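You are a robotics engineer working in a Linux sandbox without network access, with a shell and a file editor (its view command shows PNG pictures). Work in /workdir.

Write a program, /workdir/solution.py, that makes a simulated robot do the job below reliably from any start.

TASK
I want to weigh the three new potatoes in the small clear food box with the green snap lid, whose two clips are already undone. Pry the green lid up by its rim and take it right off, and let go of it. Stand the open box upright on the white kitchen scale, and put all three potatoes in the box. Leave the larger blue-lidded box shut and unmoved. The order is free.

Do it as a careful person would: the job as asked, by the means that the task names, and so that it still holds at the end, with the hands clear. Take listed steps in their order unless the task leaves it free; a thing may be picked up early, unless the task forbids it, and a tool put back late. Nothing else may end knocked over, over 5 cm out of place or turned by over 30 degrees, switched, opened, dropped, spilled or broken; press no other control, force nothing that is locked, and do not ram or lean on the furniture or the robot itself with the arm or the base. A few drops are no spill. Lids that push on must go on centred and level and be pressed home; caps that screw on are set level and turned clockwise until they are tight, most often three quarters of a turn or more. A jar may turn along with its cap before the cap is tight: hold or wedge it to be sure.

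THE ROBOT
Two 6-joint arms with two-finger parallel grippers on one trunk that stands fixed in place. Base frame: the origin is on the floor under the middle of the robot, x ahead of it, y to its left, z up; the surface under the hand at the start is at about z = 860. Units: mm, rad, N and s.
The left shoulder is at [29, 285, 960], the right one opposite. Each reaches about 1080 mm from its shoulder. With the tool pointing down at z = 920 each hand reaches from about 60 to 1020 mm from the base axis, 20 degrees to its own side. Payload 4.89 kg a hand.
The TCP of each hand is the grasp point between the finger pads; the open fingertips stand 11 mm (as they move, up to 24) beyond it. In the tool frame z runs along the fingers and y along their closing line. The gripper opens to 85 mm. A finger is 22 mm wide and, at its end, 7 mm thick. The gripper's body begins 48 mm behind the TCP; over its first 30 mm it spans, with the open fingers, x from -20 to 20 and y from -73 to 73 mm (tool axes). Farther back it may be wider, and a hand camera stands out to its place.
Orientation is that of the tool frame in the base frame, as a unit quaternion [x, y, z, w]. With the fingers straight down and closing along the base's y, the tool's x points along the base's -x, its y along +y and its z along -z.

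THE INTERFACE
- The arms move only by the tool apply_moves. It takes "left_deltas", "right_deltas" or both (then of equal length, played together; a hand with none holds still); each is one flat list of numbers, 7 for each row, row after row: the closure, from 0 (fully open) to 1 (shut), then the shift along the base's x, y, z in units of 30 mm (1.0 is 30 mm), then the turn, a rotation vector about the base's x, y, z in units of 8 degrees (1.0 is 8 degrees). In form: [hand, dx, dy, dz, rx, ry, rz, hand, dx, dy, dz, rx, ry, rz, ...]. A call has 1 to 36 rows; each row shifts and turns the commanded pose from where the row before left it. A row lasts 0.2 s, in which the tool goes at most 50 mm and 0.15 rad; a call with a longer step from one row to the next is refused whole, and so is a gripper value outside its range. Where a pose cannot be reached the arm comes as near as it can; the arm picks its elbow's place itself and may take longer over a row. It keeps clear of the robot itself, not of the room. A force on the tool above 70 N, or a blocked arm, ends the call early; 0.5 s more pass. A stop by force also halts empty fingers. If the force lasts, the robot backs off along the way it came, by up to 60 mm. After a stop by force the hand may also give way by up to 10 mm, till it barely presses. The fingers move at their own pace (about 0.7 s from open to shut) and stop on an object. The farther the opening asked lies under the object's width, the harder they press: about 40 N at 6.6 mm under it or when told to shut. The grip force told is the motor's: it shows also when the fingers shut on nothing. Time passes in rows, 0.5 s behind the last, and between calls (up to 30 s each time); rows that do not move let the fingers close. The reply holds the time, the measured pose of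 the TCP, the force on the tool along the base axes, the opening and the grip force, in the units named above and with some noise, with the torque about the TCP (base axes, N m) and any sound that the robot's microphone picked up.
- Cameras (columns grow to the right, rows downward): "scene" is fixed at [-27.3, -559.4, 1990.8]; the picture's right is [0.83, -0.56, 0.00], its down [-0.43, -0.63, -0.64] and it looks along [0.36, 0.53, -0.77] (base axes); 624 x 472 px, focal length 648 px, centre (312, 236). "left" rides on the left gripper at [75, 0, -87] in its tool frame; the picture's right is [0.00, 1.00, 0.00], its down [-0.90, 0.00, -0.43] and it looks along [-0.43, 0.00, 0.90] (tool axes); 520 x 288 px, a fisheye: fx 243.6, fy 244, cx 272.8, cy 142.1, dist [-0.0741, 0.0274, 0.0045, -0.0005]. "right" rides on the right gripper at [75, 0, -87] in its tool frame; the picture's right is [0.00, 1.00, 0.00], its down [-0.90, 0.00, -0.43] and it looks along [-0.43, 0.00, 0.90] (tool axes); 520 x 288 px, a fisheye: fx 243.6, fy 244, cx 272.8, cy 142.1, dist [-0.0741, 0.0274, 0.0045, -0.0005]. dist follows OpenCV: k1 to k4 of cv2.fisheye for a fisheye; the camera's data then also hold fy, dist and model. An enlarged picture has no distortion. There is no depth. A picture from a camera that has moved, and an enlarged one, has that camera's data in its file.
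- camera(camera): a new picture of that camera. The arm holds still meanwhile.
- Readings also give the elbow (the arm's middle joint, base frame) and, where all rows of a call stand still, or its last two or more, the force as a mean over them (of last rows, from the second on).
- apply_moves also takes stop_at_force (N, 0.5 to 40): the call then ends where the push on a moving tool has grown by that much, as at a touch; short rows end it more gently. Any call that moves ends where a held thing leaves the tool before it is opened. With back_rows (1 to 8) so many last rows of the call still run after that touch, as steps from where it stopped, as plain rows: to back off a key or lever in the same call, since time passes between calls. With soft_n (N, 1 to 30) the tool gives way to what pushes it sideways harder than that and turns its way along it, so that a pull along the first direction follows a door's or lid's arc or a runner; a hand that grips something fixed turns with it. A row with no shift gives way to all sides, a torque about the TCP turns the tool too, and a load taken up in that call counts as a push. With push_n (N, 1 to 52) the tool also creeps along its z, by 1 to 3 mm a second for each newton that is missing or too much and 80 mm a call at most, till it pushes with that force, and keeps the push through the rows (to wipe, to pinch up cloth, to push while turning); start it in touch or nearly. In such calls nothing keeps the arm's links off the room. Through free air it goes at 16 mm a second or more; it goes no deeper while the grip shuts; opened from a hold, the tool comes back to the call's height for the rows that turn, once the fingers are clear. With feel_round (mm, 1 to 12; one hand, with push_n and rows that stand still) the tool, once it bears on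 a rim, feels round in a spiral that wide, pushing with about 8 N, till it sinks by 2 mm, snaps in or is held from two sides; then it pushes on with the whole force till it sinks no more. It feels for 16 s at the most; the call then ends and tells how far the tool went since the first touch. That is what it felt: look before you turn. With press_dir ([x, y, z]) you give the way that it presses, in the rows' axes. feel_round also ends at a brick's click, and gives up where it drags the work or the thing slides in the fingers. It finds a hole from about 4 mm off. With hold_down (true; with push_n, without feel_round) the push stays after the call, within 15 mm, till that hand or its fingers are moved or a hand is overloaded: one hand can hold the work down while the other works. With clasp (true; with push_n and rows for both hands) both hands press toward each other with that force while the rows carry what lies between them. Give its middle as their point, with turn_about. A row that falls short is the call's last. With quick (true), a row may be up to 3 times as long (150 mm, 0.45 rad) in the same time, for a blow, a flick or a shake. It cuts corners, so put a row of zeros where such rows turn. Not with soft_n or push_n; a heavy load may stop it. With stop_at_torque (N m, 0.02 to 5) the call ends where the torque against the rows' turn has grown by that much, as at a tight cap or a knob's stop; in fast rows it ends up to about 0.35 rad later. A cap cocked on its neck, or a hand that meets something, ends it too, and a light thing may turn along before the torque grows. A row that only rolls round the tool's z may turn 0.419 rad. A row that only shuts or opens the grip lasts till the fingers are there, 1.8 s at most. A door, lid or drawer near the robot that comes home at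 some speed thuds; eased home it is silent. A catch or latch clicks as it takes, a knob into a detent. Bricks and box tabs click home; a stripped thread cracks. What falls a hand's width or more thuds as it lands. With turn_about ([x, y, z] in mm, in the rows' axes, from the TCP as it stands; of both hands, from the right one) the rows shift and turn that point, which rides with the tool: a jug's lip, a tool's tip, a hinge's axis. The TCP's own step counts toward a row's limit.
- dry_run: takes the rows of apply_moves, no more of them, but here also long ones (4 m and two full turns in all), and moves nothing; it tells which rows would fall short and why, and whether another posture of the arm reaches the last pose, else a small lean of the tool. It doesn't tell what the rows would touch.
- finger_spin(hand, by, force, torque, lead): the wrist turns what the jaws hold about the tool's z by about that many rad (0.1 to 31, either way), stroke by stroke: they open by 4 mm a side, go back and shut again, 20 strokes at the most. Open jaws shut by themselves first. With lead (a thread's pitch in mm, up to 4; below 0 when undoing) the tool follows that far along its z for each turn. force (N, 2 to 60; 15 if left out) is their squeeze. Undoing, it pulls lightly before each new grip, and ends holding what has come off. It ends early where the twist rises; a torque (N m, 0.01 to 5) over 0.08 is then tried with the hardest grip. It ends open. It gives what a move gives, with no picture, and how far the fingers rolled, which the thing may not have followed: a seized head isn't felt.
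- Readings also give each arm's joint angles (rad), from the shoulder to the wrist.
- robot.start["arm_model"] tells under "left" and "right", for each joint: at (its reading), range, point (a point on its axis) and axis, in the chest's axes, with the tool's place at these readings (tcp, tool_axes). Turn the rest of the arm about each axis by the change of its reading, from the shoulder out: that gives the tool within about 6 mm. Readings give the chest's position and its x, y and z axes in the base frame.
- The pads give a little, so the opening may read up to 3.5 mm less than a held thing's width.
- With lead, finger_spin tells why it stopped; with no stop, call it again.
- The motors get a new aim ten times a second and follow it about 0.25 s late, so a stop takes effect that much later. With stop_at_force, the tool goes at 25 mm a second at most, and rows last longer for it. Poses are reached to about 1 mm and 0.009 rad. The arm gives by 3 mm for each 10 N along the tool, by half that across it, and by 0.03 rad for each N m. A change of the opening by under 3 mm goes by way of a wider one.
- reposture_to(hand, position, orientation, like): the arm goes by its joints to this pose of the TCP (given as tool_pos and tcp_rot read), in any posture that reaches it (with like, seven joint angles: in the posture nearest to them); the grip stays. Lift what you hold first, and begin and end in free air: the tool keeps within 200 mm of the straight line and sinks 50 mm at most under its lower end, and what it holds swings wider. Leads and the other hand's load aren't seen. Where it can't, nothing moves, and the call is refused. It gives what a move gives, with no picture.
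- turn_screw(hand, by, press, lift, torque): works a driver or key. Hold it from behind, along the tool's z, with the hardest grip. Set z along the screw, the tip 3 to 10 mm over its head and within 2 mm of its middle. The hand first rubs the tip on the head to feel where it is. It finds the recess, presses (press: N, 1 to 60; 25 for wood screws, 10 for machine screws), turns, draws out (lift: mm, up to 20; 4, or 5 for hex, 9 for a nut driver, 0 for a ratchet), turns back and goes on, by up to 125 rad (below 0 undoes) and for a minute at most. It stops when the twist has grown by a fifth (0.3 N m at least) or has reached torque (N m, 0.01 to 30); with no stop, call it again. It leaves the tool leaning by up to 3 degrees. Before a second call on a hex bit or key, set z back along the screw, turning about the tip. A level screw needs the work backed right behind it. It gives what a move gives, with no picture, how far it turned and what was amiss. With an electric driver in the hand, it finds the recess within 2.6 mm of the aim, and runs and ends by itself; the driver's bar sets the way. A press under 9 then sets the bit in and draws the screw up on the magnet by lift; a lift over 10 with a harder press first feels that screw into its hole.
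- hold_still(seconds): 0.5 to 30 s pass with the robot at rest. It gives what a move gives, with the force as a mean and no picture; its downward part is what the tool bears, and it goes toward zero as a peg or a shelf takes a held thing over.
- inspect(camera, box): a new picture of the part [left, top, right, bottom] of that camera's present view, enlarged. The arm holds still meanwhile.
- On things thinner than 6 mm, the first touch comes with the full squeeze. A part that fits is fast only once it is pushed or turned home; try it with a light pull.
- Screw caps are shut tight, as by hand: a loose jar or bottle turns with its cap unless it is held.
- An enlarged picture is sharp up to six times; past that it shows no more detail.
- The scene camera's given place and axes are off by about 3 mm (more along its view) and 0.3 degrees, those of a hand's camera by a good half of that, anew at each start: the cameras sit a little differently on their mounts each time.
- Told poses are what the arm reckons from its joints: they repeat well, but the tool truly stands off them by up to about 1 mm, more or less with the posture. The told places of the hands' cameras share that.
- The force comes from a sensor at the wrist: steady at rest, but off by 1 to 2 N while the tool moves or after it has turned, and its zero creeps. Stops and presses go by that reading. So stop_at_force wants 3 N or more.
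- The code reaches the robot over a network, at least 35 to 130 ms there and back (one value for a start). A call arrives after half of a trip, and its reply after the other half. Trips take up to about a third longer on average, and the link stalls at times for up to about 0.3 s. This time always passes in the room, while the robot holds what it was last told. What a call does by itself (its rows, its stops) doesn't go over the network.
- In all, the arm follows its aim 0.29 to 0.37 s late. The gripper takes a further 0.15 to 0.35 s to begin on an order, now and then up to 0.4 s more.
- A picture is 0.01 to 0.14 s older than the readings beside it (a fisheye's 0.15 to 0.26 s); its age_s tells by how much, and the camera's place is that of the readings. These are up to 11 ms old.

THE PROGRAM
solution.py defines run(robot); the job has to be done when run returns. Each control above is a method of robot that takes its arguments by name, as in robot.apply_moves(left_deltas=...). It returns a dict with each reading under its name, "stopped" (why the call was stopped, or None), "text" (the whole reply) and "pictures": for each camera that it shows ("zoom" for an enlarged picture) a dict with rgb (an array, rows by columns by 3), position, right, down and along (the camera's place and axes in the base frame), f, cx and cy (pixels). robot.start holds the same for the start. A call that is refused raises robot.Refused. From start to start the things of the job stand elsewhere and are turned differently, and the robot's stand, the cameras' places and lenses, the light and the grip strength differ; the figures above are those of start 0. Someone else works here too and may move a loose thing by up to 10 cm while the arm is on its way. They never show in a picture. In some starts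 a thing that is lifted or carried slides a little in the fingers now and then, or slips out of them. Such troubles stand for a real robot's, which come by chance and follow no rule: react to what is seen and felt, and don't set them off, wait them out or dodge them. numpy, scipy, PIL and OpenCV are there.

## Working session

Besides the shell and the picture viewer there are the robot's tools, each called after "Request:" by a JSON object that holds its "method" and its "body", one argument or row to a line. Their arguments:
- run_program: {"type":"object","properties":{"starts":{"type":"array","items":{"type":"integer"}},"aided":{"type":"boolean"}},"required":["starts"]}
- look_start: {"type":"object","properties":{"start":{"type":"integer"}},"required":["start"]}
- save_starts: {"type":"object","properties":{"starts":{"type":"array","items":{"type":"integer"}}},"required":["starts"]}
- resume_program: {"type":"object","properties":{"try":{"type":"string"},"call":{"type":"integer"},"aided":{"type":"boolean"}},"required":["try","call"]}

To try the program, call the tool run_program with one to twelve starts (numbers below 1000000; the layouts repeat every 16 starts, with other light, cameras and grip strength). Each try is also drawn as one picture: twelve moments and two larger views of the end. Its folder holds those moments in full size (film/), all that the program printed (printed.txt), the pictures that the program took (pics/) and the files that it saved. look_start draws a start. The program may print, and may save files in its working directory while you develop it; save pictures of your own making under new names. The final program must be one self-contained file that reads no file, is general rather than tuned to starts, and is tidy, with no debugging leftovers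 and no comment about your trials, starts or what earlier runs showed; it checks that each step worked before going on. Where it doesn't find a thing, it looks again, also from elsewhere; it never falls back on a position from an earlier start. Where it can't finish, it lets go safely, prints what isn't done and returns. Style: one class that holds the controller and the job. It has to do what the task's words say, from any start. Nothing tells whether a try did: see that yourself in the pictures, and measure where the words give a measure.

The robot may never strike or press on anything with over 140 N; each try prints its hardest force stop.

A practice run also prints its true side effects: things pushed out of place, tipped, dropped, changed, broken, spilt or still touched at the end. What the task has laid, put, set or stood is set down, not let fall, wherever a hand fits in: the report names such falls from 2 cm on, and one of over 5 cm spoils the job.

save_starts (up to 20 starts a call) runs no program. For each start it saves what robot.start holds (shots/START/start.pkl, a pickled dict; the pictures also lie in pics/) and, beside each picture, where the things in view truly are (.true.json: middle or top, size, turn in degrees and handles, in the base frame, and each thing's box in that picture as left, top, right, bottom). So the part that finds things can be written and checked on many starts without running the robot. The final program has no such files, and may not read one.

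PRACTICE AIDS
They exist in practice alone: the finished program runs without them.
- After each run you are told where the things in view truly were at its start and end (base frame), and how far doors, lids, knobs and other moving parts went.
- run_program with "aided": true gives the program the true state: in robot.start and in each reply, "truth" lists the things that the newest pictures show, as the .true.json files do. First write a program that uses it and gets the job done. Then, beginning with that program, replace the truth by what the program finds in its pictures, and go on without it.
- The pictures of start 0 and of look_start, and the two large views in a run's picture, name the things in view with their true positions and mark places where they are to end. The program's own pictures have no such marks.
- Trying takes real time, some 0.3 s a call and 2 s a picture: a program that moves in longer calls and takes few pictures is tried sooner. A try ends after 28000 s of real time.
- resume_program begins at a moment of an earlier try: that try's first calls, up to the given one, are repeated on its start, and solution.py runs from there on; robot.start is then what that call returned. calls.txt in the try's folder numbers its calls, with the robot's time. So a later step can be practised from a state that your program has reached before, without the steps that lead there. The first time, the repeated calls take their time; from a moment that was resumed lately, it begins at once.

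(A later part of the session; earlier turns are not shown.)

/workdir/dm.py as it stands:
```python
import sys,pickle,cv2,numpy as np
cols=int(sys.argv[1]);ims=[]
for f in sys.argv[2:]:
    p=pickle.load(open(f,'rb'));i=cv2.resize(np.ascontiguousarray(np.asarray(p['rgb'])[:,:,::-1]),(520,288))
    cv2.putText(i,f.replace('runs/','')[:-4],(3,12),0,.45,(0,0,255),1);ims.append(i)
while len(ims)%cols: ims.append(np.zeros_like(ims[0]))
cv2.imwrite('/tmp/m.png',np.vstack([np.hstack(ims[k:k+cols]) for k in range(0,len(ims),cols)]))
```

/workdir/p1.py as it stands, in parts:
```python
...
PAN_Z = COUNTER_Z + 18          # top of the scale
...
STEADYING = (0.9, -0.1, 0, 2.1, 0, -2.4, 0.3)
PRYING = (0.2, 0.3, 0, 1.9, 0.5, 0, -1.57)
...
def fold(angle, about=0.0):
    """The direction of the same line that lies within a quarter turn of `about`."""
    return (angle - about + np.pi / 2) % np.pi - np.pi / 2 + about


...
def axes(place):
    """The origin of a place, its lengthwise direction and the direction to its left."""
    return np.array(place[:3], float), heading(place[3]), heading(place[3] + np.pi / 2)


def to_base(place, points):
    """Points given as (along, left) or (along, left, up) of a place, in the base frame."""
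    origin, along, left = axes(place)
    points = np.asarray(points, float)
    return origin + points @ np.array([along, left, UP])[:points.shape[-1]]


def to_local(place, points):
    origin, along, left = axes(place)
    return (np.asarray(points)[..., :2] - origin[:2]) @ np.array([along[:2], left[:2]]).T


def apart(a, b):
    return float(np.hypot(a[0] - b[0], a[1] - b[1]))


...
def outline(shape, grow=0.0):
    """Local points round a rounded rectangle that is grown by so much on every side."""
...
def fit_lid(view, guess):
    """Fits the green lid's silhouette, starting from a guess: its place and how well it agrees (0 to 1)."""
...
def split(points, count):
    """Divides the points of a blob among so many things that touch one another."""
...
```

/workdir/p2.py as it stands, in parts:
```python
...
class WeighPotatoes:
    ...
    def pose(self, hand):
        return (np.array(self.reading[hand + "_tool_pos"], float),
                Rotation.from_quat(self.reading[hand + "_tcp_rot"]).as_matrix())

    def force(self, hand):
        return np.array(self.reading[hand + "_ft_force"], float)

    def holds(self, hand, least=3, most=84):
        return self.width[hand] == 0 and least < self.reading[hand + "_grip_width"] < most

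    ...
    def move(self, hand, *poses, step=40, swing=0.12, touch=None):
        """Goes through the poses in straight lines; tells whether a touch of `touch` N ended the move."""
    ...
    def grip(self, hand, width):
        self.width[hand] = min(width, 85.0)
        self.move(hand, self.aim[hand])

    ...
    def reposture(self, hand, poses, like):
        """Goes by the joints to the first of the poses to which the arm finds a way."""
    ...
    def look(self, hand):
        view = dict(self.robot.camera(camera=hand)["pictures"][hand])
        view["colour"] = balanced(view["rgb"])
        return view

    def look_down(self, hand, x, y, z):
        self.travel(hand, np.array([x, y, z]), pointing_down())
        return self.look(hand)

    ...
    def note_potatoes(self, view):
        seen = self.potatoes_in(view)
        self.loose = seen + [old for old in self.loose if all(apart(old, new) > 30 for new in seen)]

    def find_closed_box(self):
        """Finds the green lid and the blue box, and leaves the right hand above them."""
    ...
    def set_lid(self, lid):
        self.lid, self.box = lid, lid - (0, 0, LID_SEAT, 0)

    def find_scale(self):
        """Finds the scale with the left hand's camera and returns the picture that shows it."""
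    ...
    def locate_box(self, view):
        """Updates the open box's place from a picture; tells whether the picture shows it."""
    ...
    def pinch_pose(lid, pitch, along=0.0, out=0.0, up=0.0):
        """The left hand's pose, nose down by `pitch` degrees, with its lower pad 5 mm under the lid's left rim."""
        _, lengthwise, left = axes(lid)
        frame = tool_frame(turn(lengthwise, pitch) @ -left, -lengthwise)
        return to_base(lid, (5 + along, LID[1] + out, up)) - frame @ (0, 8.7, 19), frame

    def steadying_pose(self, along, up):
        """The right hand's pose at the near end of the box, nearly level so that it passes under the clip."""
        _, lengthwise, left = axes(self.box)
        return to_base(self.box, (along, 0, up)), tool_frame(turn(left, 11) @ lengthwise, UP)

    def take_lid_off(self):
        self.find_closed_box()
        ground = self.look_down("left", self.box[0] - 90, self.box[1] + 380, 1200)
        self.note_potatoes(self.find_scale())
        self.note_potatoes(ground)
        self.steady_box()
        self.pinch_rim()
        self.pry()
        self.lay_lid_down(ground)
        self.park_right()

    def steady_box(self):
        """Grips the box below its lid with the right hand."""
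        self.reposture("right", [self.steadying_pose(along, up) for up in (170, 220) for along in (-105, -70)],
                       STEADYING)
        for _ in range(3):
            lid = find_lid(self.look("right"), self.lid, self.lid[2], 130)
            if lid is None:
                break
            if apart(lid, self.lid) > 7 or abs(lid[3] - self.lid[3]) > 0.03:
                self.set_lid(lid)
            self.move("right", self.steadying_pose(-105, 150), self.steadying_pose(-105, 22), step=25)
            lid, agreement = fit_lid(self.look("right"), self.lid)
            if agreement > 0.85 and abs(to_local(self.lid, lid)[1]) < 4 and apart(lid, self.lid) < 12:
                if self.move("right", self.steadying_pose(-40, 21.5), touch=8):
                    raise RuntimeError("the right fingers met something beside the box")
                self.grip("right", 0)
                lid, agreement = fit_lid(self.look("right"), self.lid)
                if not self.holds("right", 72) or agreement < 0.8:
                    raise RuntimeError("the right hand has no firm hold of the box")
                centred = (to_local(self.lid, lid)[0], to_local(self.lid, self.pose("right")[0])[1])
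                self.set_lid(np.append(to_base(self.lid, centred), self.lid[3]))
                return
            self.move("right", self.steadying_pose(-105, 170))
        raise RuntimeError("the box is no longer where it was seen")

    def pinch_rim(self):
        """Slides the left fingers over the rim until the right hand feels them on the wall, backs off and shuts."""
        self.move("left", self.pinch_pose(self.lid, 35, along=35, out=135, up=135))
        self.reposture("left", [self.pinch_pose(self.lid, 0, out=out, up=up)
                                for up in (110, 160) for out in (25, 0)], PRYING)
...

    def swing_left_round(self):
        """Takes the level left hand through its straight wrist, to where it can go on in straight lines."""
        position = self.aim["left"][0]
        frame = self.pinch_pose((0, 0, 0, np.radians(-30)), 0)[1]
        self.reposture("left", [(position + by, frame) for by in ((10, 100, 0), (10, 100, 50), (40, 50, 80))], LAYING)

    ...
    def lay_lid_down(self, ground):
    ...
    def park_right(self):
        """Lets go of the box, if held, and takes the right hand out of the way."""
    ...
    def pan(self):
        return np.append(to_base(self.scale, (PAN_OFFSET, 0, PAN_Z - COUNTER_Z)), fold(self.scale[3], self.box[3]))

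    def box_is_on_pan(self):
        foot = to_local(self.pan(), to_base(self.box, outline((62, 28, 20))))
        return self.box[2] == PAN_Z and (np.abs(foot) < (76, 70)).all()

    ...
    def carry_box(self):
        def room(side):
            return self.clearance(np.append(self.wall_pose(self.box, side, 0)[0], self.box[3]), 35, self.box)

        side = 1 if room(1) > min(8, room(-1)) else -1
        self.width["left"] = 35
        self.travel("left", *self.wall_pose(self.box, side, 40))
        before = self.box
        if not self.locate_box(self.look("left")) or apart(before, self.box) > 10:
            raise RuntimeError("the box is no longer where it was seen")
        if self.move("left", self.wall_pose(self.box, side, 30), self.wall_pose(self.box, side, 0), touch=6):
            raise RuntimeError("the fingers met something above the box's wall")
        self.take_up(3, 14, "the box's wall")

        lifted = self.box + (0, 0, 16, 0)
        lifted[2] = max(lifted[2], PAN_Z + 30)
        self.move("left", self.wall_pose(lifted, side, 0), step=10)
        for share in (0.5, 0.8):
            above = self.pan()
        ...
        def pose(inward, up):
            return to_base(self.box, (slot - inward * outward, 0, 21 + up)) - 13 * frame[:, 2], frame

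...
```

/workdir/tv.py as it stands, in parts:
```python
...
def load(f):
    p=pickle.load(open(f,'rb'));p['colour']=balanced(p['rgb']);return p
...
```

```bash
cd /workdir && ls runs/027_start500015 && grep -n -E "look|match_box|find_scale|>>>|carry_box" runs/027_start500015/log.txt | sed -n 1,120p
```

```text
calls.txt
d00_find_closed_box.pkl
d01_find_closed_box.pkl
d02_take_lid_off.pkl
d03_find_scale.pkl
d04_steady_box.pkl
d05_steady_box.pkl
d06_steady_box.pkl
d07_lay_lid_down.pkl
d08_find_open_box.pkl
d09_find_scale.pkl
d10_carry_box.pkl
d11_carry_box.pkl
d12_carry_box.pkl
d13_find_open_box.pkl
d14_find_scale.pkl
d15_sight_potato.pkl
d16_sight_potato.pkl
d17_sight_potato.pkl
d18_find_open_box.pkl
d19_find_open_box.pkl
d20_find_scale.pkl
d21_carry_box.pkl
d22_carry_box.pkl
d23_carry_box.pkl
d24_find_open_box.pkl
d25_find_scale.pkl
d26_sight_potato.pkl
d27_sight_potato.pkl
d28_sight_potato.pkl
d29_find_open_box.pkl
d30_find_open_box.pkl
d31_find_scale.pkl
d32_sight_potato.pkl
d33_sight_potato.pkl
d34_sight_potato.pkl
d35_find_open_box.pkl
d36_find_open_box.pkl
d37_find_scale.pkl
d38_survey_potatoes.pkl
film
film.png
log.txt
pics
printed.txt
solution.py
1:  look 0 find_closed_box
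5:  look 1 find_closed_box
10:  look 2 take_lid_off
11:9 find_scale mv l 514,128,1150 F -0.2,0.1,0.6 w 85.2    
12:  look 3 find_scale
13:     find_scale [570,95,860,0]
17:  look 4 steady_box
20:  look 5 steady_box
24:  look 6 steady_box
44:  look 7 lay_lid_down
59:  look 8 find_open_box
60:     match_box ([404,-150,924,0] 0.23)
61:     find_scale None
62:80 find_scale mv l 509,95,1150 F -0.4,1.7,1.2 w 26.4    
63:  look 9 find_scale
64:     find_scale [570,96,860,0]
65:84 carry_box mv l 403,-109,1026 F -0.7,1.9,1.7 w 35.2    
66:  look 10 carry_box
67:     match_box ([395,-149,924,0] 0.18)
68:     match_box ([508,-197,860,-9] 0.11)
69:     match_box ([401,-73,878,-1] 0.13)
70:88 carry_box mv l 394,-108,986 F -0.3,0.1,-0.2 w 35.2    
72:91 carry_box mv l 394,-107,1002 F 0.1,0.0,-1.2 w 7.2    
73:93 carry_box mv l 491,14.0,1002 F -0.1,-0.4,-0.8 w 7.2    
74:  look 11 carry_box
75:     find_scale [570,94,860,-0]
76:95 carry_box mv l 568,112,1002 F -0.2,-0.4,-1.4 w 7.2    
77:  look 12 carry_box
78:     find_scale [570,96,860,0]
79:97 carry_box mv l 587,136,962 F 0.3,-0.4,-0.6 w 7.2    
80:100 carry_box mv l 588,136,942 F -0.1,0.2,0.4 w 7.2   hand): the force on the tool changed by as muc 
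81:101 carry_box mv l 588,136,942 F 0.5,0.7,0.2 w 30.0    
82:102 carry_box mv l 587,136,1002 F 0.2,0.1,-0.3 w 30.0    
84:  look 13 find_open_box
85:     match_box ([596,96,878,0] 0.21)
86:     match_box ([594,96,860,-0] 0.22)
87:     match_box ([590,90,924,1] 0.12)
88:     find_scale None
89:112 find_scale mv l 509,96,1151 F -0.2,-0.2,-0.5 w 30.0    
90:  look 14 find_scale
91:     find_scale [569,96,860,0]
93:  look 15 sight_potato
98:  look 16 sight_potato
103:  look 17 sight_potato
109:  look 18 find_open_box
110:     match_box ([598,96,878,0] 0.23)
116:  look 19 find_open_box
117:     match_box ([604,96,878,1] 0.22)
118:     find_scale None
119:156 find_scale mv l 509,96,1150 F -1.6,1.8,-2.1 w 54.4    
120:  look 20 find_scale
121:     find_scale [570,95,860,-0]
122:159 carry_box mv l 604,138,980 F -2.0,2.4,-2.6 w 35.2    
123:  look 21 carry_box
124:     match_box ([602,96,878,1] 0.22)
125:162 carry_box mv l 602,138,940 F 0.4,-0.3,0.5 w 35.2    
127:165 carry_box mv l 601,138,970 F -0.2,-0.1,-1.0 w 7.2    
128:166 carry_box mv l 595,137,970 F 0.2,-0.7,-1.1 w 7.2    
129:  look 22 carry_box
130:     find_scale None
131:167 carry_box mv l 589,137,970 F 0.5,-0.4,-1.2 w 7.2    
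132:  look 23 carry_box
133:     find_scale None
134:169 carry_box mv l 588,137,962 F 0.6,0.0,-0.9 w 7.2    
135:172 carry_box mv l 588,137,942 F 0.4,-0.3,-1.2 w 7.2   hand): the force on the tool changed by as muc 
136:173 carry_box mv l 588,137,942 F 0.3,-0.5,0.6 w 30.0    
137:174 carry_box mv l 588,137,1002 F 0.1,-0.4,-0.3 w 30.0    
139:  look 24 find_open_box
140:     match_box ([591,97,878,0] 0.18)
141:     match_box ([588,97,860,0] 0.20)
142:     match_box ([596,90,924,0] 0.13)
143:     find_scale None
144:184 find_scale mv l 510,95,1150 F 0.2,-0.6,0.1 w 30.0    
145:  look 25 find_scale
146:     find_scale [569,96,860,0]
148:  look 26 sight_potato
153:  look 27 sight_potato
158:  look 28 sight_potato
164:  look 29 find_open_box
165:     match_box ([592,96,878,0] 0.18)
166:     match_box ([589,97,860,0] 0.17)
167:     match_box ([602,91,924,-0] 0.11)
173:  look 30 find_open_box
174:     match_box ([596,96,878,0] 0.18)
175:     match_box ([590,96,860,0] 0.17)
176:     match_box ([600,90,924,-0] 0.13)
177:     find_scale None
178:231 find_scale mv l 508,96,1150 F -1.6,1.9,-0.1 w 46.8    
179:  look 31 find_scale
180:     find_scale [569,96,860,0]
182:  look 32 sight_potato
187:  look 33 sight_potato
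192:  look 34 sight_potato
198:  look 35 find_open_box
199:     match_box ([596,96,878,0] 0.19)
200:     match_box ([589,97,860,0] 0.17)
201:     match_box ([604,91,924,-1] 0.10)
207:  look 36 find_open_box
208:     match_box ([597,96,878,0] 0.17)
209:     match_box ([589,96,860,0] 0.15)
210:     match_box ([601,90,924,0] 0.13)
211:     find_scale None
212:275 find_scale mv l 508,96,1151 F -1.9,2.6,-0.2 w 54.4    
213:  look 37 find_scale
214:     find_scale [569,95,860,0]
216:  look 38 survey_potatoes
218:>>> Done: the lid is off, and the box stands on the scale with the three potatoes in it.
```

```bash
cd /workdir && ls shots/0 shots/0/pics 2>/dev/null; f=$(find shots -name "*scene*.true.json" | head -1); echo $f; cat $f | head -c 4000; cat runs/027_start500015/printed.txt
```

```text
shots/0:
pics
start.pkl

shots/0/pics:
000_left.json
000_left.png
000_left.true.json
000_right.json
000_right.png
000_right.true.json
000_scene.json
000_scene.png
000_scene.true.json
shots/3/pics/000_scene.true.json
{"time_s": 0.0, "things": [{"name": "food box", "centre": [500.0, -100.0, 954.0], "size": [162.0, 90.0, 61.0], "yaw": -180.0, "tilt": 0, "foot_top_z": [924.0, 985.0], "box": [170, 225, 238, 264]}, {"name": "kitchen scale pan", "top": [688.0, 145.0, 878.0], "size": [146.0, 140.0], "yaw": -90.0}, {"name": "new potato", "centre": [348.0, -73.0, 877.0], "size": [51.0, 40.0, 33.0], "yaw": 27.0, "tilt": 0, "foot_top_z": [860.0, 893.0], "box": [257, 230, 276, 246]}, {"name": "new potato", "centre": [463.0, 189.0, 877.0], "size": [51.0, 40.0, 34.0], "yaw": 57.0, "tilt": 0, "foot_top_z": [860.0, 894.0], "box": [300, 307, 319, 330]}, {"name": "new potato", "centre": [410.0, 300.0, 876.0], "size": [52.0, 39.0, 33.0], "yaw": -163.0, "tilt": 0, "foot_top_z": [860.0, 893.0], "box": [360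, 322, 382, 346]}, {"name": "green-lidded food box clip", "centre": [402.0, -100.0, 989.0], "handles": [[394.0, -100.0, 992.0]], "moves": "turns", "axis": [0.0, 1.0, 0.0], "pivot": [414.0, -100.0, 988.0], "now": 100.0, "shut_open": [0.0, 100.0], "box": [227, 196, 248, 211]}, {"name": "lid", "centre": [500.0, -100.0, 983.0], "size": [170.0, 98.0, 17.0], "yaw": -180.0, "tilt": 0, "foot_top_z": [975.0, 992.0], "box": [160, 200, 242, 251]}, {"name": "sandwich box clip", "centre": [405.0, -100.0, 912.0], "handles": [[403.0, -100.0, 904.0]], "moves": "turns", "axis": [0.0, 1.0, 0.0], "pivot": [404.0, -100.0, 924.0], "now": 0.0, "shut_open": [0.0, 100.0]}, {"name": "green-lidded food box clip", "centre": [598.0, -100.0, 989.0], "handles": [[606.0, -100.0, 992.0]], "moves": "turns", "axis": [0.0, -1.0, 0.0], "pivot": [586.0, -100.0, 988.0], "now": 100.0, "shut_open": [0.0, 100.0], "box": [150, 234, 175, 250]}, {"name": "lid", "centre": [500.0, -100.0, 919.0], "size": [190.0, 160.0, 17.0], "yaw": -180.0, "tilt": 0, "foot_top_z": [911.0, 928.0], "box": [155, 225, 257, 284]}, {"name": "kitchen scale tare button", "centre": [584.0, 90.0, 879.0], "handles": [[584.0, 90.0, 881.0]], "moves": "slides", "axis": [0.0, 0.0, -1.0], "now": -0.0, "shut_open": [0.0, 2.0], "box": [227, 321, 236, 328]}, {"name": "slice of bread", "centre": [680.0, 366.0, 873.0], "corners": [[638.0, 312.0, 870.0], [735.0, 326.0, 873.0], [713.0, 426.0, 877.0], [626.0, 408.0, 869.0]], "top_z": 879.0, "box": [250, 415, 340, 472]}, {"name": "bread plate", "centre": [680.0, 365.0, 870.0], "size": [200.0, 197.0, 20.0], "yaw": 180.0, "tilt": 0, "foot_top_z": [860.0, 880.0], "box": [228, 397, 360, 472]}, {"name": "kitchen scale", "centre": [670.0, 145.0, 869.0], "size": [170.0, 220.0, 18.0], "yaw": -90.0, "tilt": 0, "foot_top_z":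 [860.0, 878.0], "box": [138, 314, 285, 439]}, {"name": "sandwich box", "centre": [500.0, -100.0, 890.0], "size": [182.0, 152.0, 61.0], "yaw": -180.0, "tilt": 0, "foot_top_z": [860.0, 921.0], "box": [169, 251, 253, 295]}]}Done: the lid is off, and the box stands on the scale with the three potatoes in it.
```

```bash
cd /workdir && python dm.py 3 runs/027_start500015/d{08,09,10,13,14,19,20,36,37}_*.pkl
```

```text
(no output)
```

View /tmp/m.png

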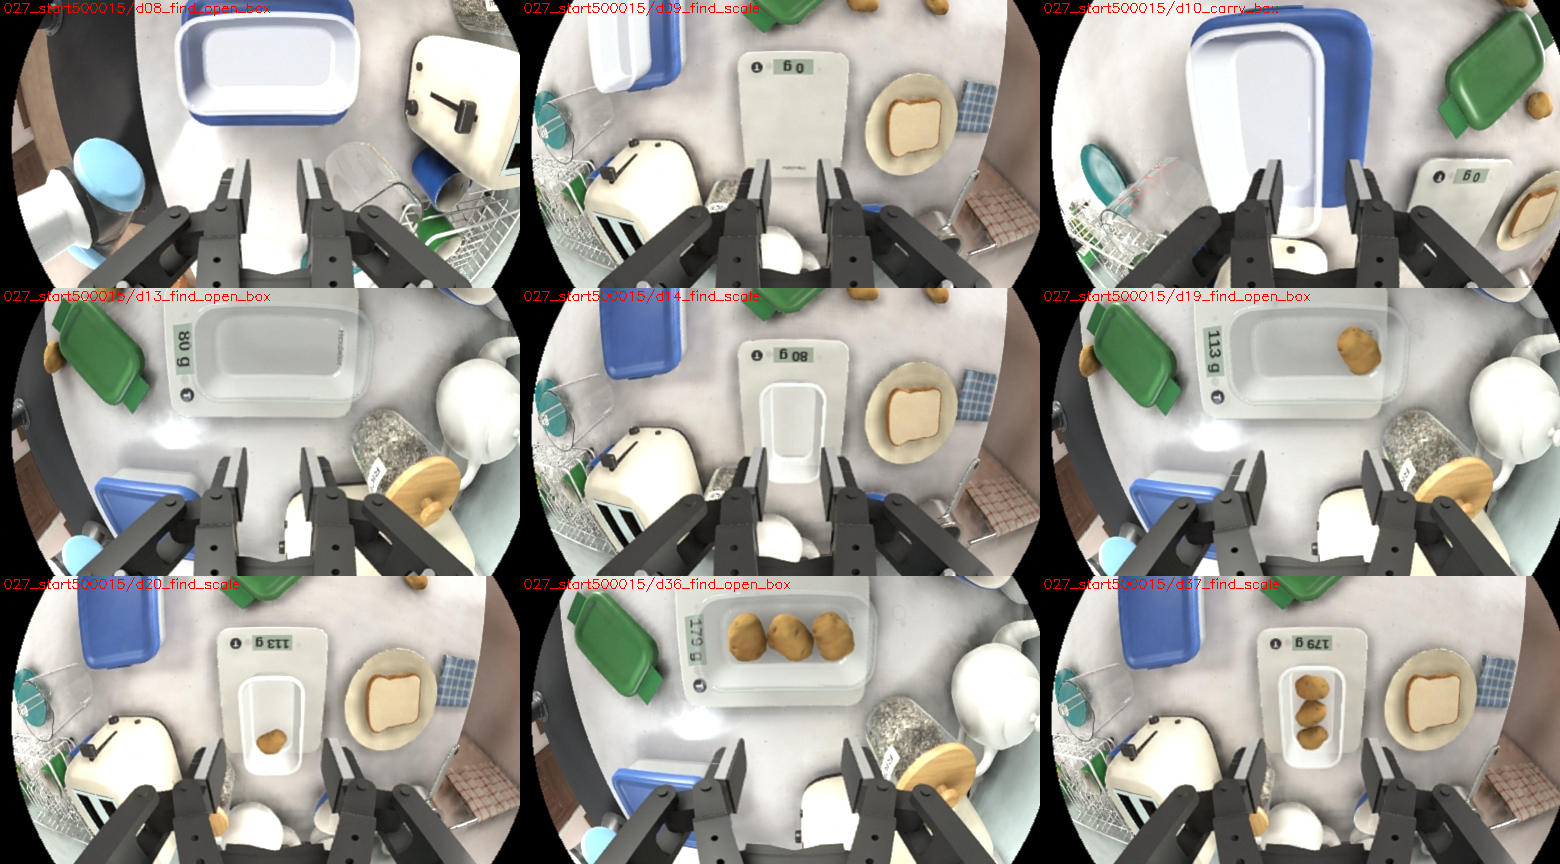

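```bash
cd /workdir && sed -n 14,58p runs/027_start500015/log.txt; for d in runs/025_* runs/027_*; do echo $d $(grep -E "lay_lid_down mv" $d/log.txt | sed -n 3p | cut -c1-100); done
```

```text
     potatoes_in ()
     potatoes_in ([234,121,860,89] [348,335,860,71] [370,201,860,-78])
16 steady_box repo r 298,-151,1094 F 1.3,1.2,-1.0 w 85.2    
  look 4 steady_box
     fit_lid ([410,-149,975,-0] 0.94)
18 steady_box mv r 298,-151,946 F 1.2,1.6,-1.3 w 85.2    
  look 5 steady_box
     fit_lid ([404,-150,975,-0] 0.92)
22 steady_box mv r 363,-151,946 F 0.5,0.2,-1.0 w 85.2    
24 steady_box mv r 364,-152,946 F -0.2,-0.5,0.0 w 77.6 RF -0.2,-0.5,0.0   
  look 6 steady_box
     fit_lid ([408,-151,975,0] 0.96)
26 pinch_rim mv l 448,43,1129 F 1.0,0.3,0.4 w 85.2 RF 0.5,-0.4,0.3   
29 pinch_rim repo l 413,-59,1094 F 1.5,-0.1,0.0 w 85.2 RF -0.2,-0.2,0.3   
30 pinch_rim mv l 413,-61,991 F 1.6,0.2,0.0 w 32.4 RF 0.3,0.0,0.1   
32 pinch_rim mv l 413,-83,987 F 1.4,0.3,0.4 w 32.4 RF 0.3,0.1,-0.4   
33 pinch_rim mv l 413,-89,987 F 1.2,0.3,0.0 w 32.4 RF -0.1,0.0,0.0   
34 pinch_rim mv l 413,-91,987 F 1.0,0.2,-0.2 w 32.4 RF 0.5,0.0,0.0   
35 pinch_rim mv l 413,-93,987 F 0.7,2.1,0.0 w 32.8 RF 0.4,-2.1,-0.2   
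36 pinch_rim mv l 412,-86,987 F 1.1,0.0,0.1 w 32.4 RF 0.2,-0.5,-0.3   
37 pinch_rim mv l 412,-86,987 F 1.1,-0.2,2.1 w 17.6 RF 0.3,-0.1,-0.4   
39 pry mv l 413,-86,992 F 0.2,1.0,-1.1 w 17.6 RF 0.6,-0.7,0.4 pop  
40 pry mv l 413,-86,990 F 0.7,0.3,0.0 w 17.6 RF 0.6,-0.9,0.8   
42 pry mv l 413,-84,985 F 0.6,-0.2,-2.9 w 17.6 RF 1.0,0.6,2.0   
43 pry mv l 413,-75,986 F 1.3,0.3,0.1 w 17.6 RF -0.2,0.3,-0.4   
44 pry mv l 412,-64,998 F 1.1,0.6,-0.9 w 17.6 RF 0.5,0.2,0.0   
46 pry mv l 443,-65,1053 F 1.1,-0.1,-0.6 w 17.6 RF 0.6,0.0,0.2   
48 swing_left_round repo l 453,35,1054 F 1.7,-1.1,-1.6 w 17.6 RF 0.2,0.0,-0.1   
     choose_lid_spot [351,109,860,-45]
50 lay_lid_down mv l 400,151,1023 F 0.6,-1.6,-2.0 w 17.6 RF 0.6,-0.3,0.0   
  look 7 lay_lid_down
     potatoes_in ([231,117,860,51] [370,200,860,-82])
     choose_lid_spot [343,109,860,-45]
51 lay_lid_down mv l 393,152,1023 F 0.9,-1.5,-2.1 w 17.6 RF 0.1,-0.3,0.0   
52 lay_lid_down mv l 390,149,923 F 0.5,-1.5,-1.7 w 17.6 RF -0.3,-0.3,0.7   
54 lay_lid_down mv l 391,149,903 F 0.3,0.0,-0.5 w 17.6 RF -0.1,-0.2,0.1   
56 lay_lid_down mv l 391,149,903 F 0.6,0.1,-0.2 w 26.4 RF 0.2,-0.1,0.0   
57 lay_lid_down mv l 403,162,903 F 0.3,0.2,-0.1 w 26.4 RF 0.1,-0.3,0.2   
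59 lay_lid_down mv l 404,163,1099 F 0.0,0.0,-0.7 w 26.4 RF -0.1,-0.1,-0.4   
60 park_right mv r 364,-152,946 F 0.0,0.0,-0.1 w 85.2    
62 park_right mv r 302,-152,946 F 0.4,-0.4,0.1 w 85.2    
64 park_right mv r 302,-152,1095 F -0.1,0.2,-0.3 w 85.2    
69 park_right repo r 398,-192,1184 F -1.6,-0.8,0.8 w 85.2    
72 park_right mv r 400,-540,1250 F -2.1,-0.8,1.4 w 85.2    
75 find_open_box mv l 407,-202,1093 F 0.6,-0.6,2.4 w 26.4    
runs/025_start17 120 lay_lid_down mv l 363,148,914 F 0.0,0.3,-0.7 w 16.8 RF -0.3,-0.1,-0.1 and): the force on the to
runs/025_start18 58 lay_lid_down mv l 438,328,903 F 0.0,-0.7,0.4 w 17.7 RF -0.2,-0.1,0.1
runs/025_start19 59 lay_lid_down mv l 483,472,908 F -0.9,-0.4,-1.2 w 17.2 RF 0.0,0.4,0.1 and): the force on the tool
runs/025_start20 53 lay_lid_down mv l 481,441,904 F 0.0,0.2,3.8 w 17.3 RF 0.2,-0.2,-0.4
runs/025_start21 50 lay_lid_down mv l 400,68,906 F 0.1,-0.1,-0.5 w 17.3 RF -0.4,0.6,0.8 and): the force on the tool
runs/025_start22 53 lay_lid_down mv l 450,257,902 F -0.2,0.2,-0.1 w 17.6 RF -0.3,-0.4,-0.1
runs/025_start23 52 lay_lid_down mv l 443,496,909 F -0.3,0.0,-0.7 w 17.2 RF -0.4,-0.3,-0.4 and): the force on the to
runs/025_start24
runs/025_start29 56 lay_lid_down mv l 482,360,904 F 0.4,0.8,3.8 w 17.2 RF -0.1,0.9,-1.2
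runs/025_start30 53 lay_lid_down mv l 481,384,902 F -0.1,0.4,-0.2 w 17.6 RF -0.7,0.1,-0.6
runs/027_start100009
runs/027_start200010 56 lay_lid_down mv l 487,375,903 F -0.1,-0.1,-0.5 w 17.6 RF -0.7,-0.7,-0.1
runs/027_start24 56 lay_lid_down mv l 444,402,912 F 0.0,0.7,-0.7 w 16.8 RF -0.2,-0.4,0.1 and): the force on the tool
runs/027_start300011 55 lay_lid_down mv l 337,206,924 F 2.1,-0.7,-3.8 w 17.6 RF 0.5,-0.1,0.2
runs/027_start400012 54 lay_lid_down mv l 456,397,905 F 1.4,0.1,4.9 w 17.2 RF -0.4,-0.1,-0.1
runs/027_start500015 52 lay_lid_down mv l 390,149,923 F 0.5,-1.5,-1.7 w 17.6 RF -0.3,-0.3,0.7
runs/027_start600001 53 lay_lid_down mv l 363,149,903 F -0.4,-0.3,0.1 w 17.1 RF 0.4,0.2,0.0
runs/027_start700008 56 lay_lid_down mv l 440,402,909 F -0.2,1.0,-1.2 w 17.2 RF 0.1,0.2,0.0 and): the force on the tool
```

```bash
cd /workdir && cat runs/031_start100009/log.txt | cut -c1-170; echo; cat runs/032_start24/log.txt | cut -c1-170 | head -14
```

```text
 10 1 [-0.5  1.5  2.3] -200.1: w18.1 RF[0.0,0.3]pop | w18.1 RF[-0.6,1.0] | w17.0 RF[0.8,1.1] tilt 14 977 | w17.0 RF[0.6,0.7] | 
 10 2 [0.4 0.4 2.4] -198.7: w18.1 RF[0.1,-0.3] | w18.1 RF[0.9,0.5] | w17.0 RF[0.7,1.2] tilt 14 977 | w17.0 RF[0.2,0.4] | 
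 10 3 [0.  1.9 2.6] -199.1: w18.1 RF[-0.1,-0.2] | w18.1 RF[-0.4,0.0] | w16.6 RF[-0.2,4.4] tilt 1 976 | w16.6 RF[7.7,4.3] | 
 10 4 [0.4 1.5 2.6] -198.6: w18.1 RF[-2.2,2.3] | w18.1 RF[-2.6,1.9] | w16.6 RF[-1.6,2.8] tilt 2 975 | w16.6 RF[8.0,3.5] | 
 5 1 [0.2 1.  3.1] -198.6: w17.0 RF[0.6,1.8] | w17.0 RF[0.3,2.2]pop | w17.0 RF[-0.1,1.6] tilt 15 977 | w17.0 RF[0.8,2.3] | 
 5 2 [0.5 1.4 2.1] -199.4: w17.8 RF[0.1,1.8] | w17.0 RF[-0.2,1.8] | w17.0 RF[-0.1,3.0] tilt 14 977 | w17.0 RF[0.8,2.6] | 
 5 3 [0.7 1.5 3.1] -199.4: w17.0 RF[-0.6,1.5] | w17.0 RF[-0.3,1.6] | w16.6 RF[-0.4,4.2] tilt 2 976 | w16.6 RF[8.1,3.8] | 
 5 4 [0.1 0.7 2.3] -199.1: w17.0 RF[-1.5,1.5] | w17.0 RF[-1.6,1.9]pop | w16.6 RF[-3.1,1.9] tilt 12 977 | w16.6 RF[0.8,1.9] | 
 0 2 [0.  1.1 3. ] -199.2: w16.6 RF[0.6,1.1] | w16.6 RF[-0.7,1.8] | w16.6 RF[0.7,1.8] tilt 10 977 | w16.6 RF[0.4,1.7] | 
 0 3 [-0.5  0.8  2.6] -199.7: w16.6 RF[-1.5,1.1] | w16.6 RF[-0.8,1.4]pop | w16.6 RF[-1.6,2.0] tilt 10 977 | w16.6 RF[0.6,1.2] | 
 0 4 [0.5 1.8 2.9] -199.9: w16.6 RF[-2.4,0.9] | w16.6 RF[-2.7,1.5] | w16.6 RF[-4.0,1.6] tilt 10 976 | w16.6 RF[0.8,1.1] | 
 10 1 [1.1 1.9 3.6] -199.4: w17.8 RF[0.3,0.9] | w17.8 RF[0.1,1.0]pop | w17.8 RF[0.0,1.4] tilt 19 977 | w17.8 RF[0.1,1.2] | 
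 10 2 [-0.2  0.9  3.1] -199.4: w18.1 RF[0.3,0.8] | w18.1 RF[-0.4,0.8] | w17.0 RF[-0.7,1.2] tilt 14 976 | w17.0 RF[-0.3,1.2] | 
 10 3 [1.1 1.8 3.1] -199.4: w18.1 RF[-0.4,0.1] | w18.1 RF[0.0,1.4] | w16.6 RF[-1.2,3.4] tilt 0 975 | w16.6 RF[8.4,4.0] | 
 10 4 [0.5 1.7 2.4] -199.0: w18.1 RF[-1.1,0.4] | w18.5 RF[-1.9,3.5] | w16.6 RF[-2.3,2.6] tilt 0 974 | w16.6 RF[7.2,3.9] | 
 5 1 [0.9 1.1 2.4] -198.7: w17.0 RF[-0.1,0.0] | w17.0 RF[0.1,0.6]pop | w17.0 RF[0.0,1.0] tilt 15 976 | w17.0 RF[0.4,0.9] | 
 5 2 [1.3 1.9 3.5] -199.3: w17.0 RF[0.8,0.6] | w17.0 RF[0.6,0.2] | w16.6 RF[0.9,3.2] tilt 4 975 | w16.6 RF[10.2,4.1] | 
 5 3 [0.7 1.1 2.8] -198.6: w17.0 RF[0.3,0.3] | w17.0 RF[1.1,3.3] | w16.6 RF[0.8,3.6]pop tilt 7 975 | w16.6 RF[9.6,3.4] | 
 5 4 [0.5 1.6 2.4] -199.2: w17.0 RF[-2.4,0.4] | w17.0 RF[-3.2,1.0]pop | w16.6 RF[-1.9,2.7] tilt 6 975 | w16.6 RF[6.8,3.6] | 
 0 2 [0.7 2.  3.7] -198.7: w16.6 RF[0.5,0.0] | w16.6 RF[-0.3,0.3]pop | w16.6 RF[0.0,0.4] tilt 11 976 | w16.6 RF[-0.1,0.6] | 
 0 3 [0.3 1.3 2.3] -199.4: w16.6 RF[-0.6,0.3] | w16.6 RF[-1.8,0.2]pop | w16.6 RF[-1.9,0.5] tilt 10 976 | w16.6 RF[-0.2,0.1] | 
 0 4 [0.7 1.7 3.4] -199.1: w16.6 RF[-2.4,0.7] | w16.6 RF[-2.5,2.7] | w17.0 RF[-1.7,3.5] tilt 0 975 | w17.0 RF[7.5,4.4] | 


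 10 1 -101.6: w17.7 RF[-0.4,2.1] | w17.1 RF[-0.1,0.1,0.0] tilt 13 975 | w16.8 RF[-0.1,0.3] | 
 10 2 -101.1: w17.7 RF[0.4,1.5] | w17.1 RF[-0.6,0.0,0.02] tilt 13 976 | w17.1 RF[-0.4,0.3] | 
 10 3 -100.3: w18.0 RF[0.9,1.8] | w16.8 RF[0.7,3.2,-0.15] tilt 2 975 | w16.8 RF[11.9,5.6] | 
 10 4 -101.2: w18.0 RF[-2.6,2.5] | w16.8 RF[-3.4,2.6,-0.1] tilt 2 976 | w16.8 RF[8.4,4.1] | 
 5 0 -100.7: w17.1 RF[-2.4,2.2] | w16.8 RF[-0.9,0.7,-0.01] tilt 12 977 | w16.8 RF[-0.2,0.4] | 
 5 1 -99.5: w16.8 RF[-1.2,3.3] | w16.8 RF[-1.6,0.2,0.06] tilt 8 978 | w16.8 RF[-0.3,0.6] | 
 5 2 -100.3: w16.8 RF[0.8,5.5] | w16.8 RF[-0.4,2.0,0.1] tilt 13 977 | w16.8 RF[0.1,0.4] | 
 5 3 -100.3: w18.8 RF[1.7,4.3] | w17.1 RF[0.1,2.6,0.12] tilt 12 977 | w16.8 RF[0.0,0.7] | 
 5 4 -100.6: w18.8 RF[-1.3,5.0] | w16.8 RF[-2.9,3.9,0.26] tilt 11 977 | w16.5 RF[-0.5,1.5] | 
 0 0 -100.3: w17.1 RF[-2.3,0.5] | w16.8 RF[-3.2,0.8,0.16] tilt 11 977 | w16.5 RF[-0.7,0.2] | 
 0 1 -100.5: w18.0 RF[0.8,8.3] | w16.8 RF[1.0,4.4,0.17] tilt 11 977 | w16.5 RF[-0.5,1.0] | 
 0 3 -100.3: w18.0 RF[0.6,7.3] | w16.8 RF[0.0,4.8,0.19] tilt 11 976 | w16.5 RF[-0.5,1.3] | 
 10 1 -100.8: w18.8 RF[0.0,6.2] | w16.8 RF[-0.1,5.1,0.22] tilt 11 976 | w16.5 RF[-0.6,1.2] | 
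```

```bash
cd /workdir && cat t6.py; python t6.py 2>&1 | tail -30
```

```text
import glob
from p1 import *
from tv import load
ims=[]
for f in ['runs/025_start23/d24_sight_potato.pkl','runs/025_start23/d25_sight_potato.pkl']+sorted(glob.glob('runs/025_start29/d1[345]_sight*'))+sorted(glob.glob('runs/025_start18/d2[345]_sight*')):
    p=load(f);d=np.array(p['down']);a=np.array(p['along']);tcp=np.array(p['position'])+75*(0.9*d+.43*a)+87*(-.43*d+.9*a)
    c,_=plan(p,tcp,877,48,.6);h=cv2.cvtColor(c,cv2.COLOR_RGB2HSV)
    m=np.dstack([tinted(c,(22,52),.38),tinted(c,(22,58),.3),tinted(c,(22,62),.22)])
    ims.append(np.vstack([np.clip(c[...,::-1]*200,0,255),m*255]))
cv2.imwrite('/tmp/m.png',np.hstack(ims).astype(np.uint8))
```

```bash
cd /workdir && cat > t7.py <<'EOF'
import glob,json,re
from p1 import *
from tv import load
rows=[]
for d in sorted(glob.glob('runs/02[457]_*')+glob.glob('runs/03[3-9]_*')):
    n=int(d.split('start')[1])%16
    f=f'shots/{n}/pics/000_scene.true.json'
    try: T=json.load(open(f))['things']
    except: continue
    t=[t for t in T if t['name']=='food box'][0]
    true=np.array([*t['centre'][:2],975,fold(np.radians(t['yaw']))])
    a=sorted(glob.glob(d+'/d0*find_closed_box.pkl'));s=sorted(glob.glob(d+'/d0*steady_box.pkl'))
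    a=[x for x in a if x<s[0]]
    out=[]
    for f in [a[-1]]+s[:2]:
        p,g=fit_lid(load(f),true);e=to_local(true,p);out+= [*e,np.degrees(p[3]-true[3])]
    rows.append(out);print(d[5:],np.round(out,1))
r=np.array(rows);print(r.mean(0).round(1),r.std(0).round(2))
for w in ((1,0,0),(.5,0,.5),(.5,.5,0),(.34,.33,.33),(.7,0,.3),(0,0,1)):
    e=r[:,1::3]@w;print(w,e.std().round(2),np.abs(e).max().round(1))
EOF
python t7.py
```

```text
024_start16 [-2.5 -0.2 -0.2 -2.3  2.3  0.3  0.3  2.3  0. ]
025_start17 [ 1.3 -0.5 -0.2 -0.2  1.  -0.4 -2.   2.4 -0.1]
025_start18 [ 2.  -0.2 -0.2  3.9 -1.9 -0.2  3.  -1.4  0.2]
025_start19 [-0.8  2.5 -0.1  3.4 -3.1 -0.4  5.4 -2.2 -0.2]
025_start20 [-1.1 -0.6 -0.   1.3  0.4 -0.1  2.2  0.9 -0.3]
025_start21 [ 1.2  1.5 -0.1  1.7  1.  -0.2  2.5  0.6 -0.3]
025_start22 [ 4.1 -0.8 -0.2  3.2  0.1 -0.5  4.1  0.5 -0.1]
025_start23 [-3.5 -0.3 -0.1 -2.4 -0.8 -0.1 -0.2 -0.9 -0.4]
025_start24 [ 0.9  0.   0.1  3.   3.5 -0.5  1.2  2.7 -0.7]
025_start29 [ 0.  -0.2 -0.2  0.6  0.6 -0.2  1.4  1.   0.1]
025_start30 [-1.9  0.4 -0.1  0.3  1.9 -0.4 -0.4  1.5  0.2]
027_start100009 [ 0.9  2.7 -0.3  1.2 -2.  -0.5 -0.9 -0.7  0.8]
027_start200010 [ 2.8 -2.5 -0.3 -2.5 -0.5 -0.2 -1.5 -0.3 -0. ]
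027_start24 [ 0.6 -0.2  0.1  1.5  3.2 -0.3  0.3  3.8  0. ]
027_start300011 [-1.7 -1.   0.1  1.6 -0.5 -0.1  6.  -0.2 -1. ]
027_start400012 [ 1.   2.9 -0.3  0.7  0.1 -0.6  1.1  0.   0.1]
027_start500015 [ 3.5 -1.9 -0.5  9.7  0.5 -0.3  3.8  0.8  0.6]
027_start600001 [ 1.3 -0.6 -0.3  0.5 -0.7 -0.3  2.1 -0.1 -0.3]
027_start700008 [-2.7  1.5  0.2 -2.1 -0.4 -0.  -0.9  0.5  0.4]
[ 0.3  0.1 -0.1  1.2  0.2 -0.3  1.4  0.6 -0.1] [2.07 1.43 0.18 2.77 1.65 0.2  2.24 1.46 0.41]
(1, 0, 0) 1.43 2.9
(0.5, 0, 0.5) 0.88 1.8
(0.5, 0.5, 0) 0.94 1.8
(0.34, 0.33, 0.33) 1.0 2.2
(0.7, 0, 0.3) 0.98 2.1
(0, 0, 1) 1.46 3.8
```

```bash
cd /workdir && grep -l -E "held thing|left the tool|Setback" runs/*/printed.txt | while read f; do echo $f; grep -E "held thing|left the tool|Setback" $f | cut -c1-150 | head -9; done
```

```text
runs/005_start8/printed.txt
-- left t 38.9 STOP stopped in row 4 (left hand): the held thing left the tool; the commanded pose is now the measured one []
runs/009_start1/printed.txt
  38.8 off        l [423.9, -112.8, 1003.8] F [0.0, -0.3, 0.2] w 0.0 27.8  stopped in row 6 (left hand): the held thing left the tool; the commanded p
  71.9 boxcarry   l [543.2, 29.1, 1008.7] F [-0.8, -0.9, 0.6] w 0.0 30.0  stopped in row 11 (left hand): the held thing left the tool; the commanded p
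runs/025_start17/printed.txt
Setback: the lid is still caught on the box
Setback: the box is no longer where it was seen
Setback: the box is no longer where it was seen
runs/025_start24/printed.txt
Setback: the lid is still caught on the box
Setback: the lid is still caught on the box
Setback: the lid is still caught on the box
Setback: the lid is still caught on the box
Setback: the lid is still caught on the box
Setback: the lid is still caught on the box
Setback: the lid is still caught on the box
Setback: the lid is still caught on the box
runs/027_start100009/printed.txt
Setback: the box is no longer where it was seen
Setback: the lid is still caught on the box
Setback: stopped in row 3 (left hand): the held thing left the tool; the commanded pose is now the measured one
Setback: stopped in row 1 (left hand): the held thing left the tool; the commanded pose is now the measured one
Setback: the box is no longer where it was seen
Setback: the lid is still caught on the box
Setback: the box is no longer where it was seen
Setback: the lid is still caught on the box
```

```bash
cd /workdir && cp p2.py p2_v2.py && python - <<'EOF'
s=open('p2.py').read()
a=s.index('    def take_lid_off(self):'); b=s.index('    def swing_left_round(self):')
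new='''    def take_lid_off(self):
        self.find_closed_box()
        ground = self.look_down("left", self.box[0] - 90, self.box[1] + 380, 1200)
        self.note_potatoes(self.find_scale())
        self.note_potatoes(ground)
        self.steady_box()
        self.move("left", self.pinch_pose(self.lid, 35, along=35, out=135, up=135))
        self.reposture("left", [self.pinch_pose(self.lid, 0, out=out, up=up)
                                for up in (110, 160) for out in (25, 0)], PRYING)
        self.width["left"] = 32
        self.move("left", self.pinch_pose(self.lid, 10, out=25, up=4))
        for pitch, gap in ((3, 4.2), (0, 3.3), (7, 4.8), (3, 3.6)):
            self.pinch_rim(pitch, gap)
            if self.pry(pitch):
                break
        else:
            raise RuntimeError("the lid is still caught on the box")
        self.lid_is_off = True
        self.move("left", self.pinch_pose(self.lid, -5, out=11, up=14), self.pinch_pose(self.lid, 0, out=20, up=17),
                  step=6)
        self.move("left", self.pinch_pose(self.lid, 0, 30, 20, 20), self.pinch_pose(self.lid, 0, 30, 20, 70), step=20)
        self.swing_left_round()
        self.lay_lid_down(ground)
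        self.park_right()

    def steady_box(self):
        """Grips the box below its lid with the right hand."""
        def sight_lid(aside):
            lid, agreement = fit_lid(self.look("right"), self.lid)
            if agreement < 0.8 or (np.abs(to_local(self.lid, lid)) > (14, aside)).any():
                raise RuntimeError("the box is no longer where it was seen")
            return lid

        self.reposture("right", [self.steadying_pose(along, up) for up in (170, 220) for along in (-105, -70)],
                       STEADYING)
        self.set_lid((self.lid + sight_lid(9)) / 2)     # the camera has turned round, so its errors cancel
        self.move("right", self.steadying_pose(-105, 150), self.steadying_pose(-105, 22), step=25)
        sight_lid(5)
        if self.move("right", self.steadying_pose(-40, 21.5), touch=8):
            raise RuntimeError("the right fingers met something beside the box")
        self.grip("right", 0)
        if not self.holds("right", 72):
            raise RuntimeError("the right hand has no firm hold of the box")
        centred = (to_local(self.lid, sight_lid(8))[0], to_local(self.lid, self.pose("right")[0])[1])
        self.set_lid(np.append(to_base(self.lid, centred), self.lid[3]))

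    def pinch_rim(self, pitch, gap):
        """Slides the left fingers over the rim until the right hand feels them on the wall, backs off and shuts."""
        self.move("left", self.pinch_pose(self.lid, 10, out=3), step=6)
        at_rest, left = self.force("right"), axes(self.lid)[2]
        for depth in np.arange(3, 17, 1.5):
            self.move("left", self.pinch_pose(self.lid, 10, out=-depth), step=3)
            push = (at_rest - self.force("right")) @ left
            if push > 2.2:
                break
        else:
            raise RuntimeError("the left fingers did not feel the box")
        wall = depth - push / 1.15      # the held box gives way by about 1 mm for each newton
        self.lid[:3] += left * (gap - wall)
        self.move("left", self.pinch_pose(self.lid, pitch), step=4)
        self.grip("left", 0)

    def pry(self, pitch):
        """Lifts the rim till the lid pops and tips the far side up off the box; tells whether the lid is free."""
        if self.holds("left", 14, 21):
            for up in (4.5, 6, 7.5):
                self.move("left", self.pinch_pose(self.lid, pitch + up * 0.65, up=up), step=1.5)
                if "pop" in str(self.reading.get("heard")):
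                    break
            self.move("left", self.pinch_pose(self.lid, pitch, up=2.5), step=3)
            for tipped in (-9.5, -12):
                self.move("left", self.pinch_pose(self.lid, tipped, up=2), step=3, swing=0.06)
                at_rest = self.force("right")
                self.move("left", self.pinch_pose(self.lid, tipped, out=7, up=3), step=3)
                if (self.force("right") - at_rest) @ axes(self.lid)[2] < 4.5 and self.holds("left", 14, 21):
                    return True
                self.move("left", self.pinch_pose(self.lid, tipped, up=2), step=3)
            self.move("left", self.pinch_pose(self.lid, 3, up=1), step=3, swing=0.06)
        self.grip("left", 32)
        return False

'''
s=s[:a]+new+s[b:]
s=s.replace('''        foot = to_local(self.pan(), to_base(self.box, outline((62, 28, 20))))
        return self.box[2] == PAN_Z and (np.abs(foot) < (76, 70)).all()''','''        return self.box[2] == PAN_Z and (np.abs(to_local(self.pan(), self.box)) < (19, 25)).all()''')
s=s.replace('''        if not self.locate_box(self.look("left")) or apart(before, self.box) > 10:
            raise RuntimeError("the box is no longer where it was seen")
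''','''        if not self.locate_box(self.look("left")) or apart(before, self.box) > 15:
            raise RuntimeError("the box is no longer where it was seen")
        self.box[:2] = (self.box[:2] + before[:2]) / 2
''')
open('p2.py','w').write(s)
EOF
cat p1.py p2.py dev.py > solution.py; python -c "import solution"
```

```text
(no output)
```

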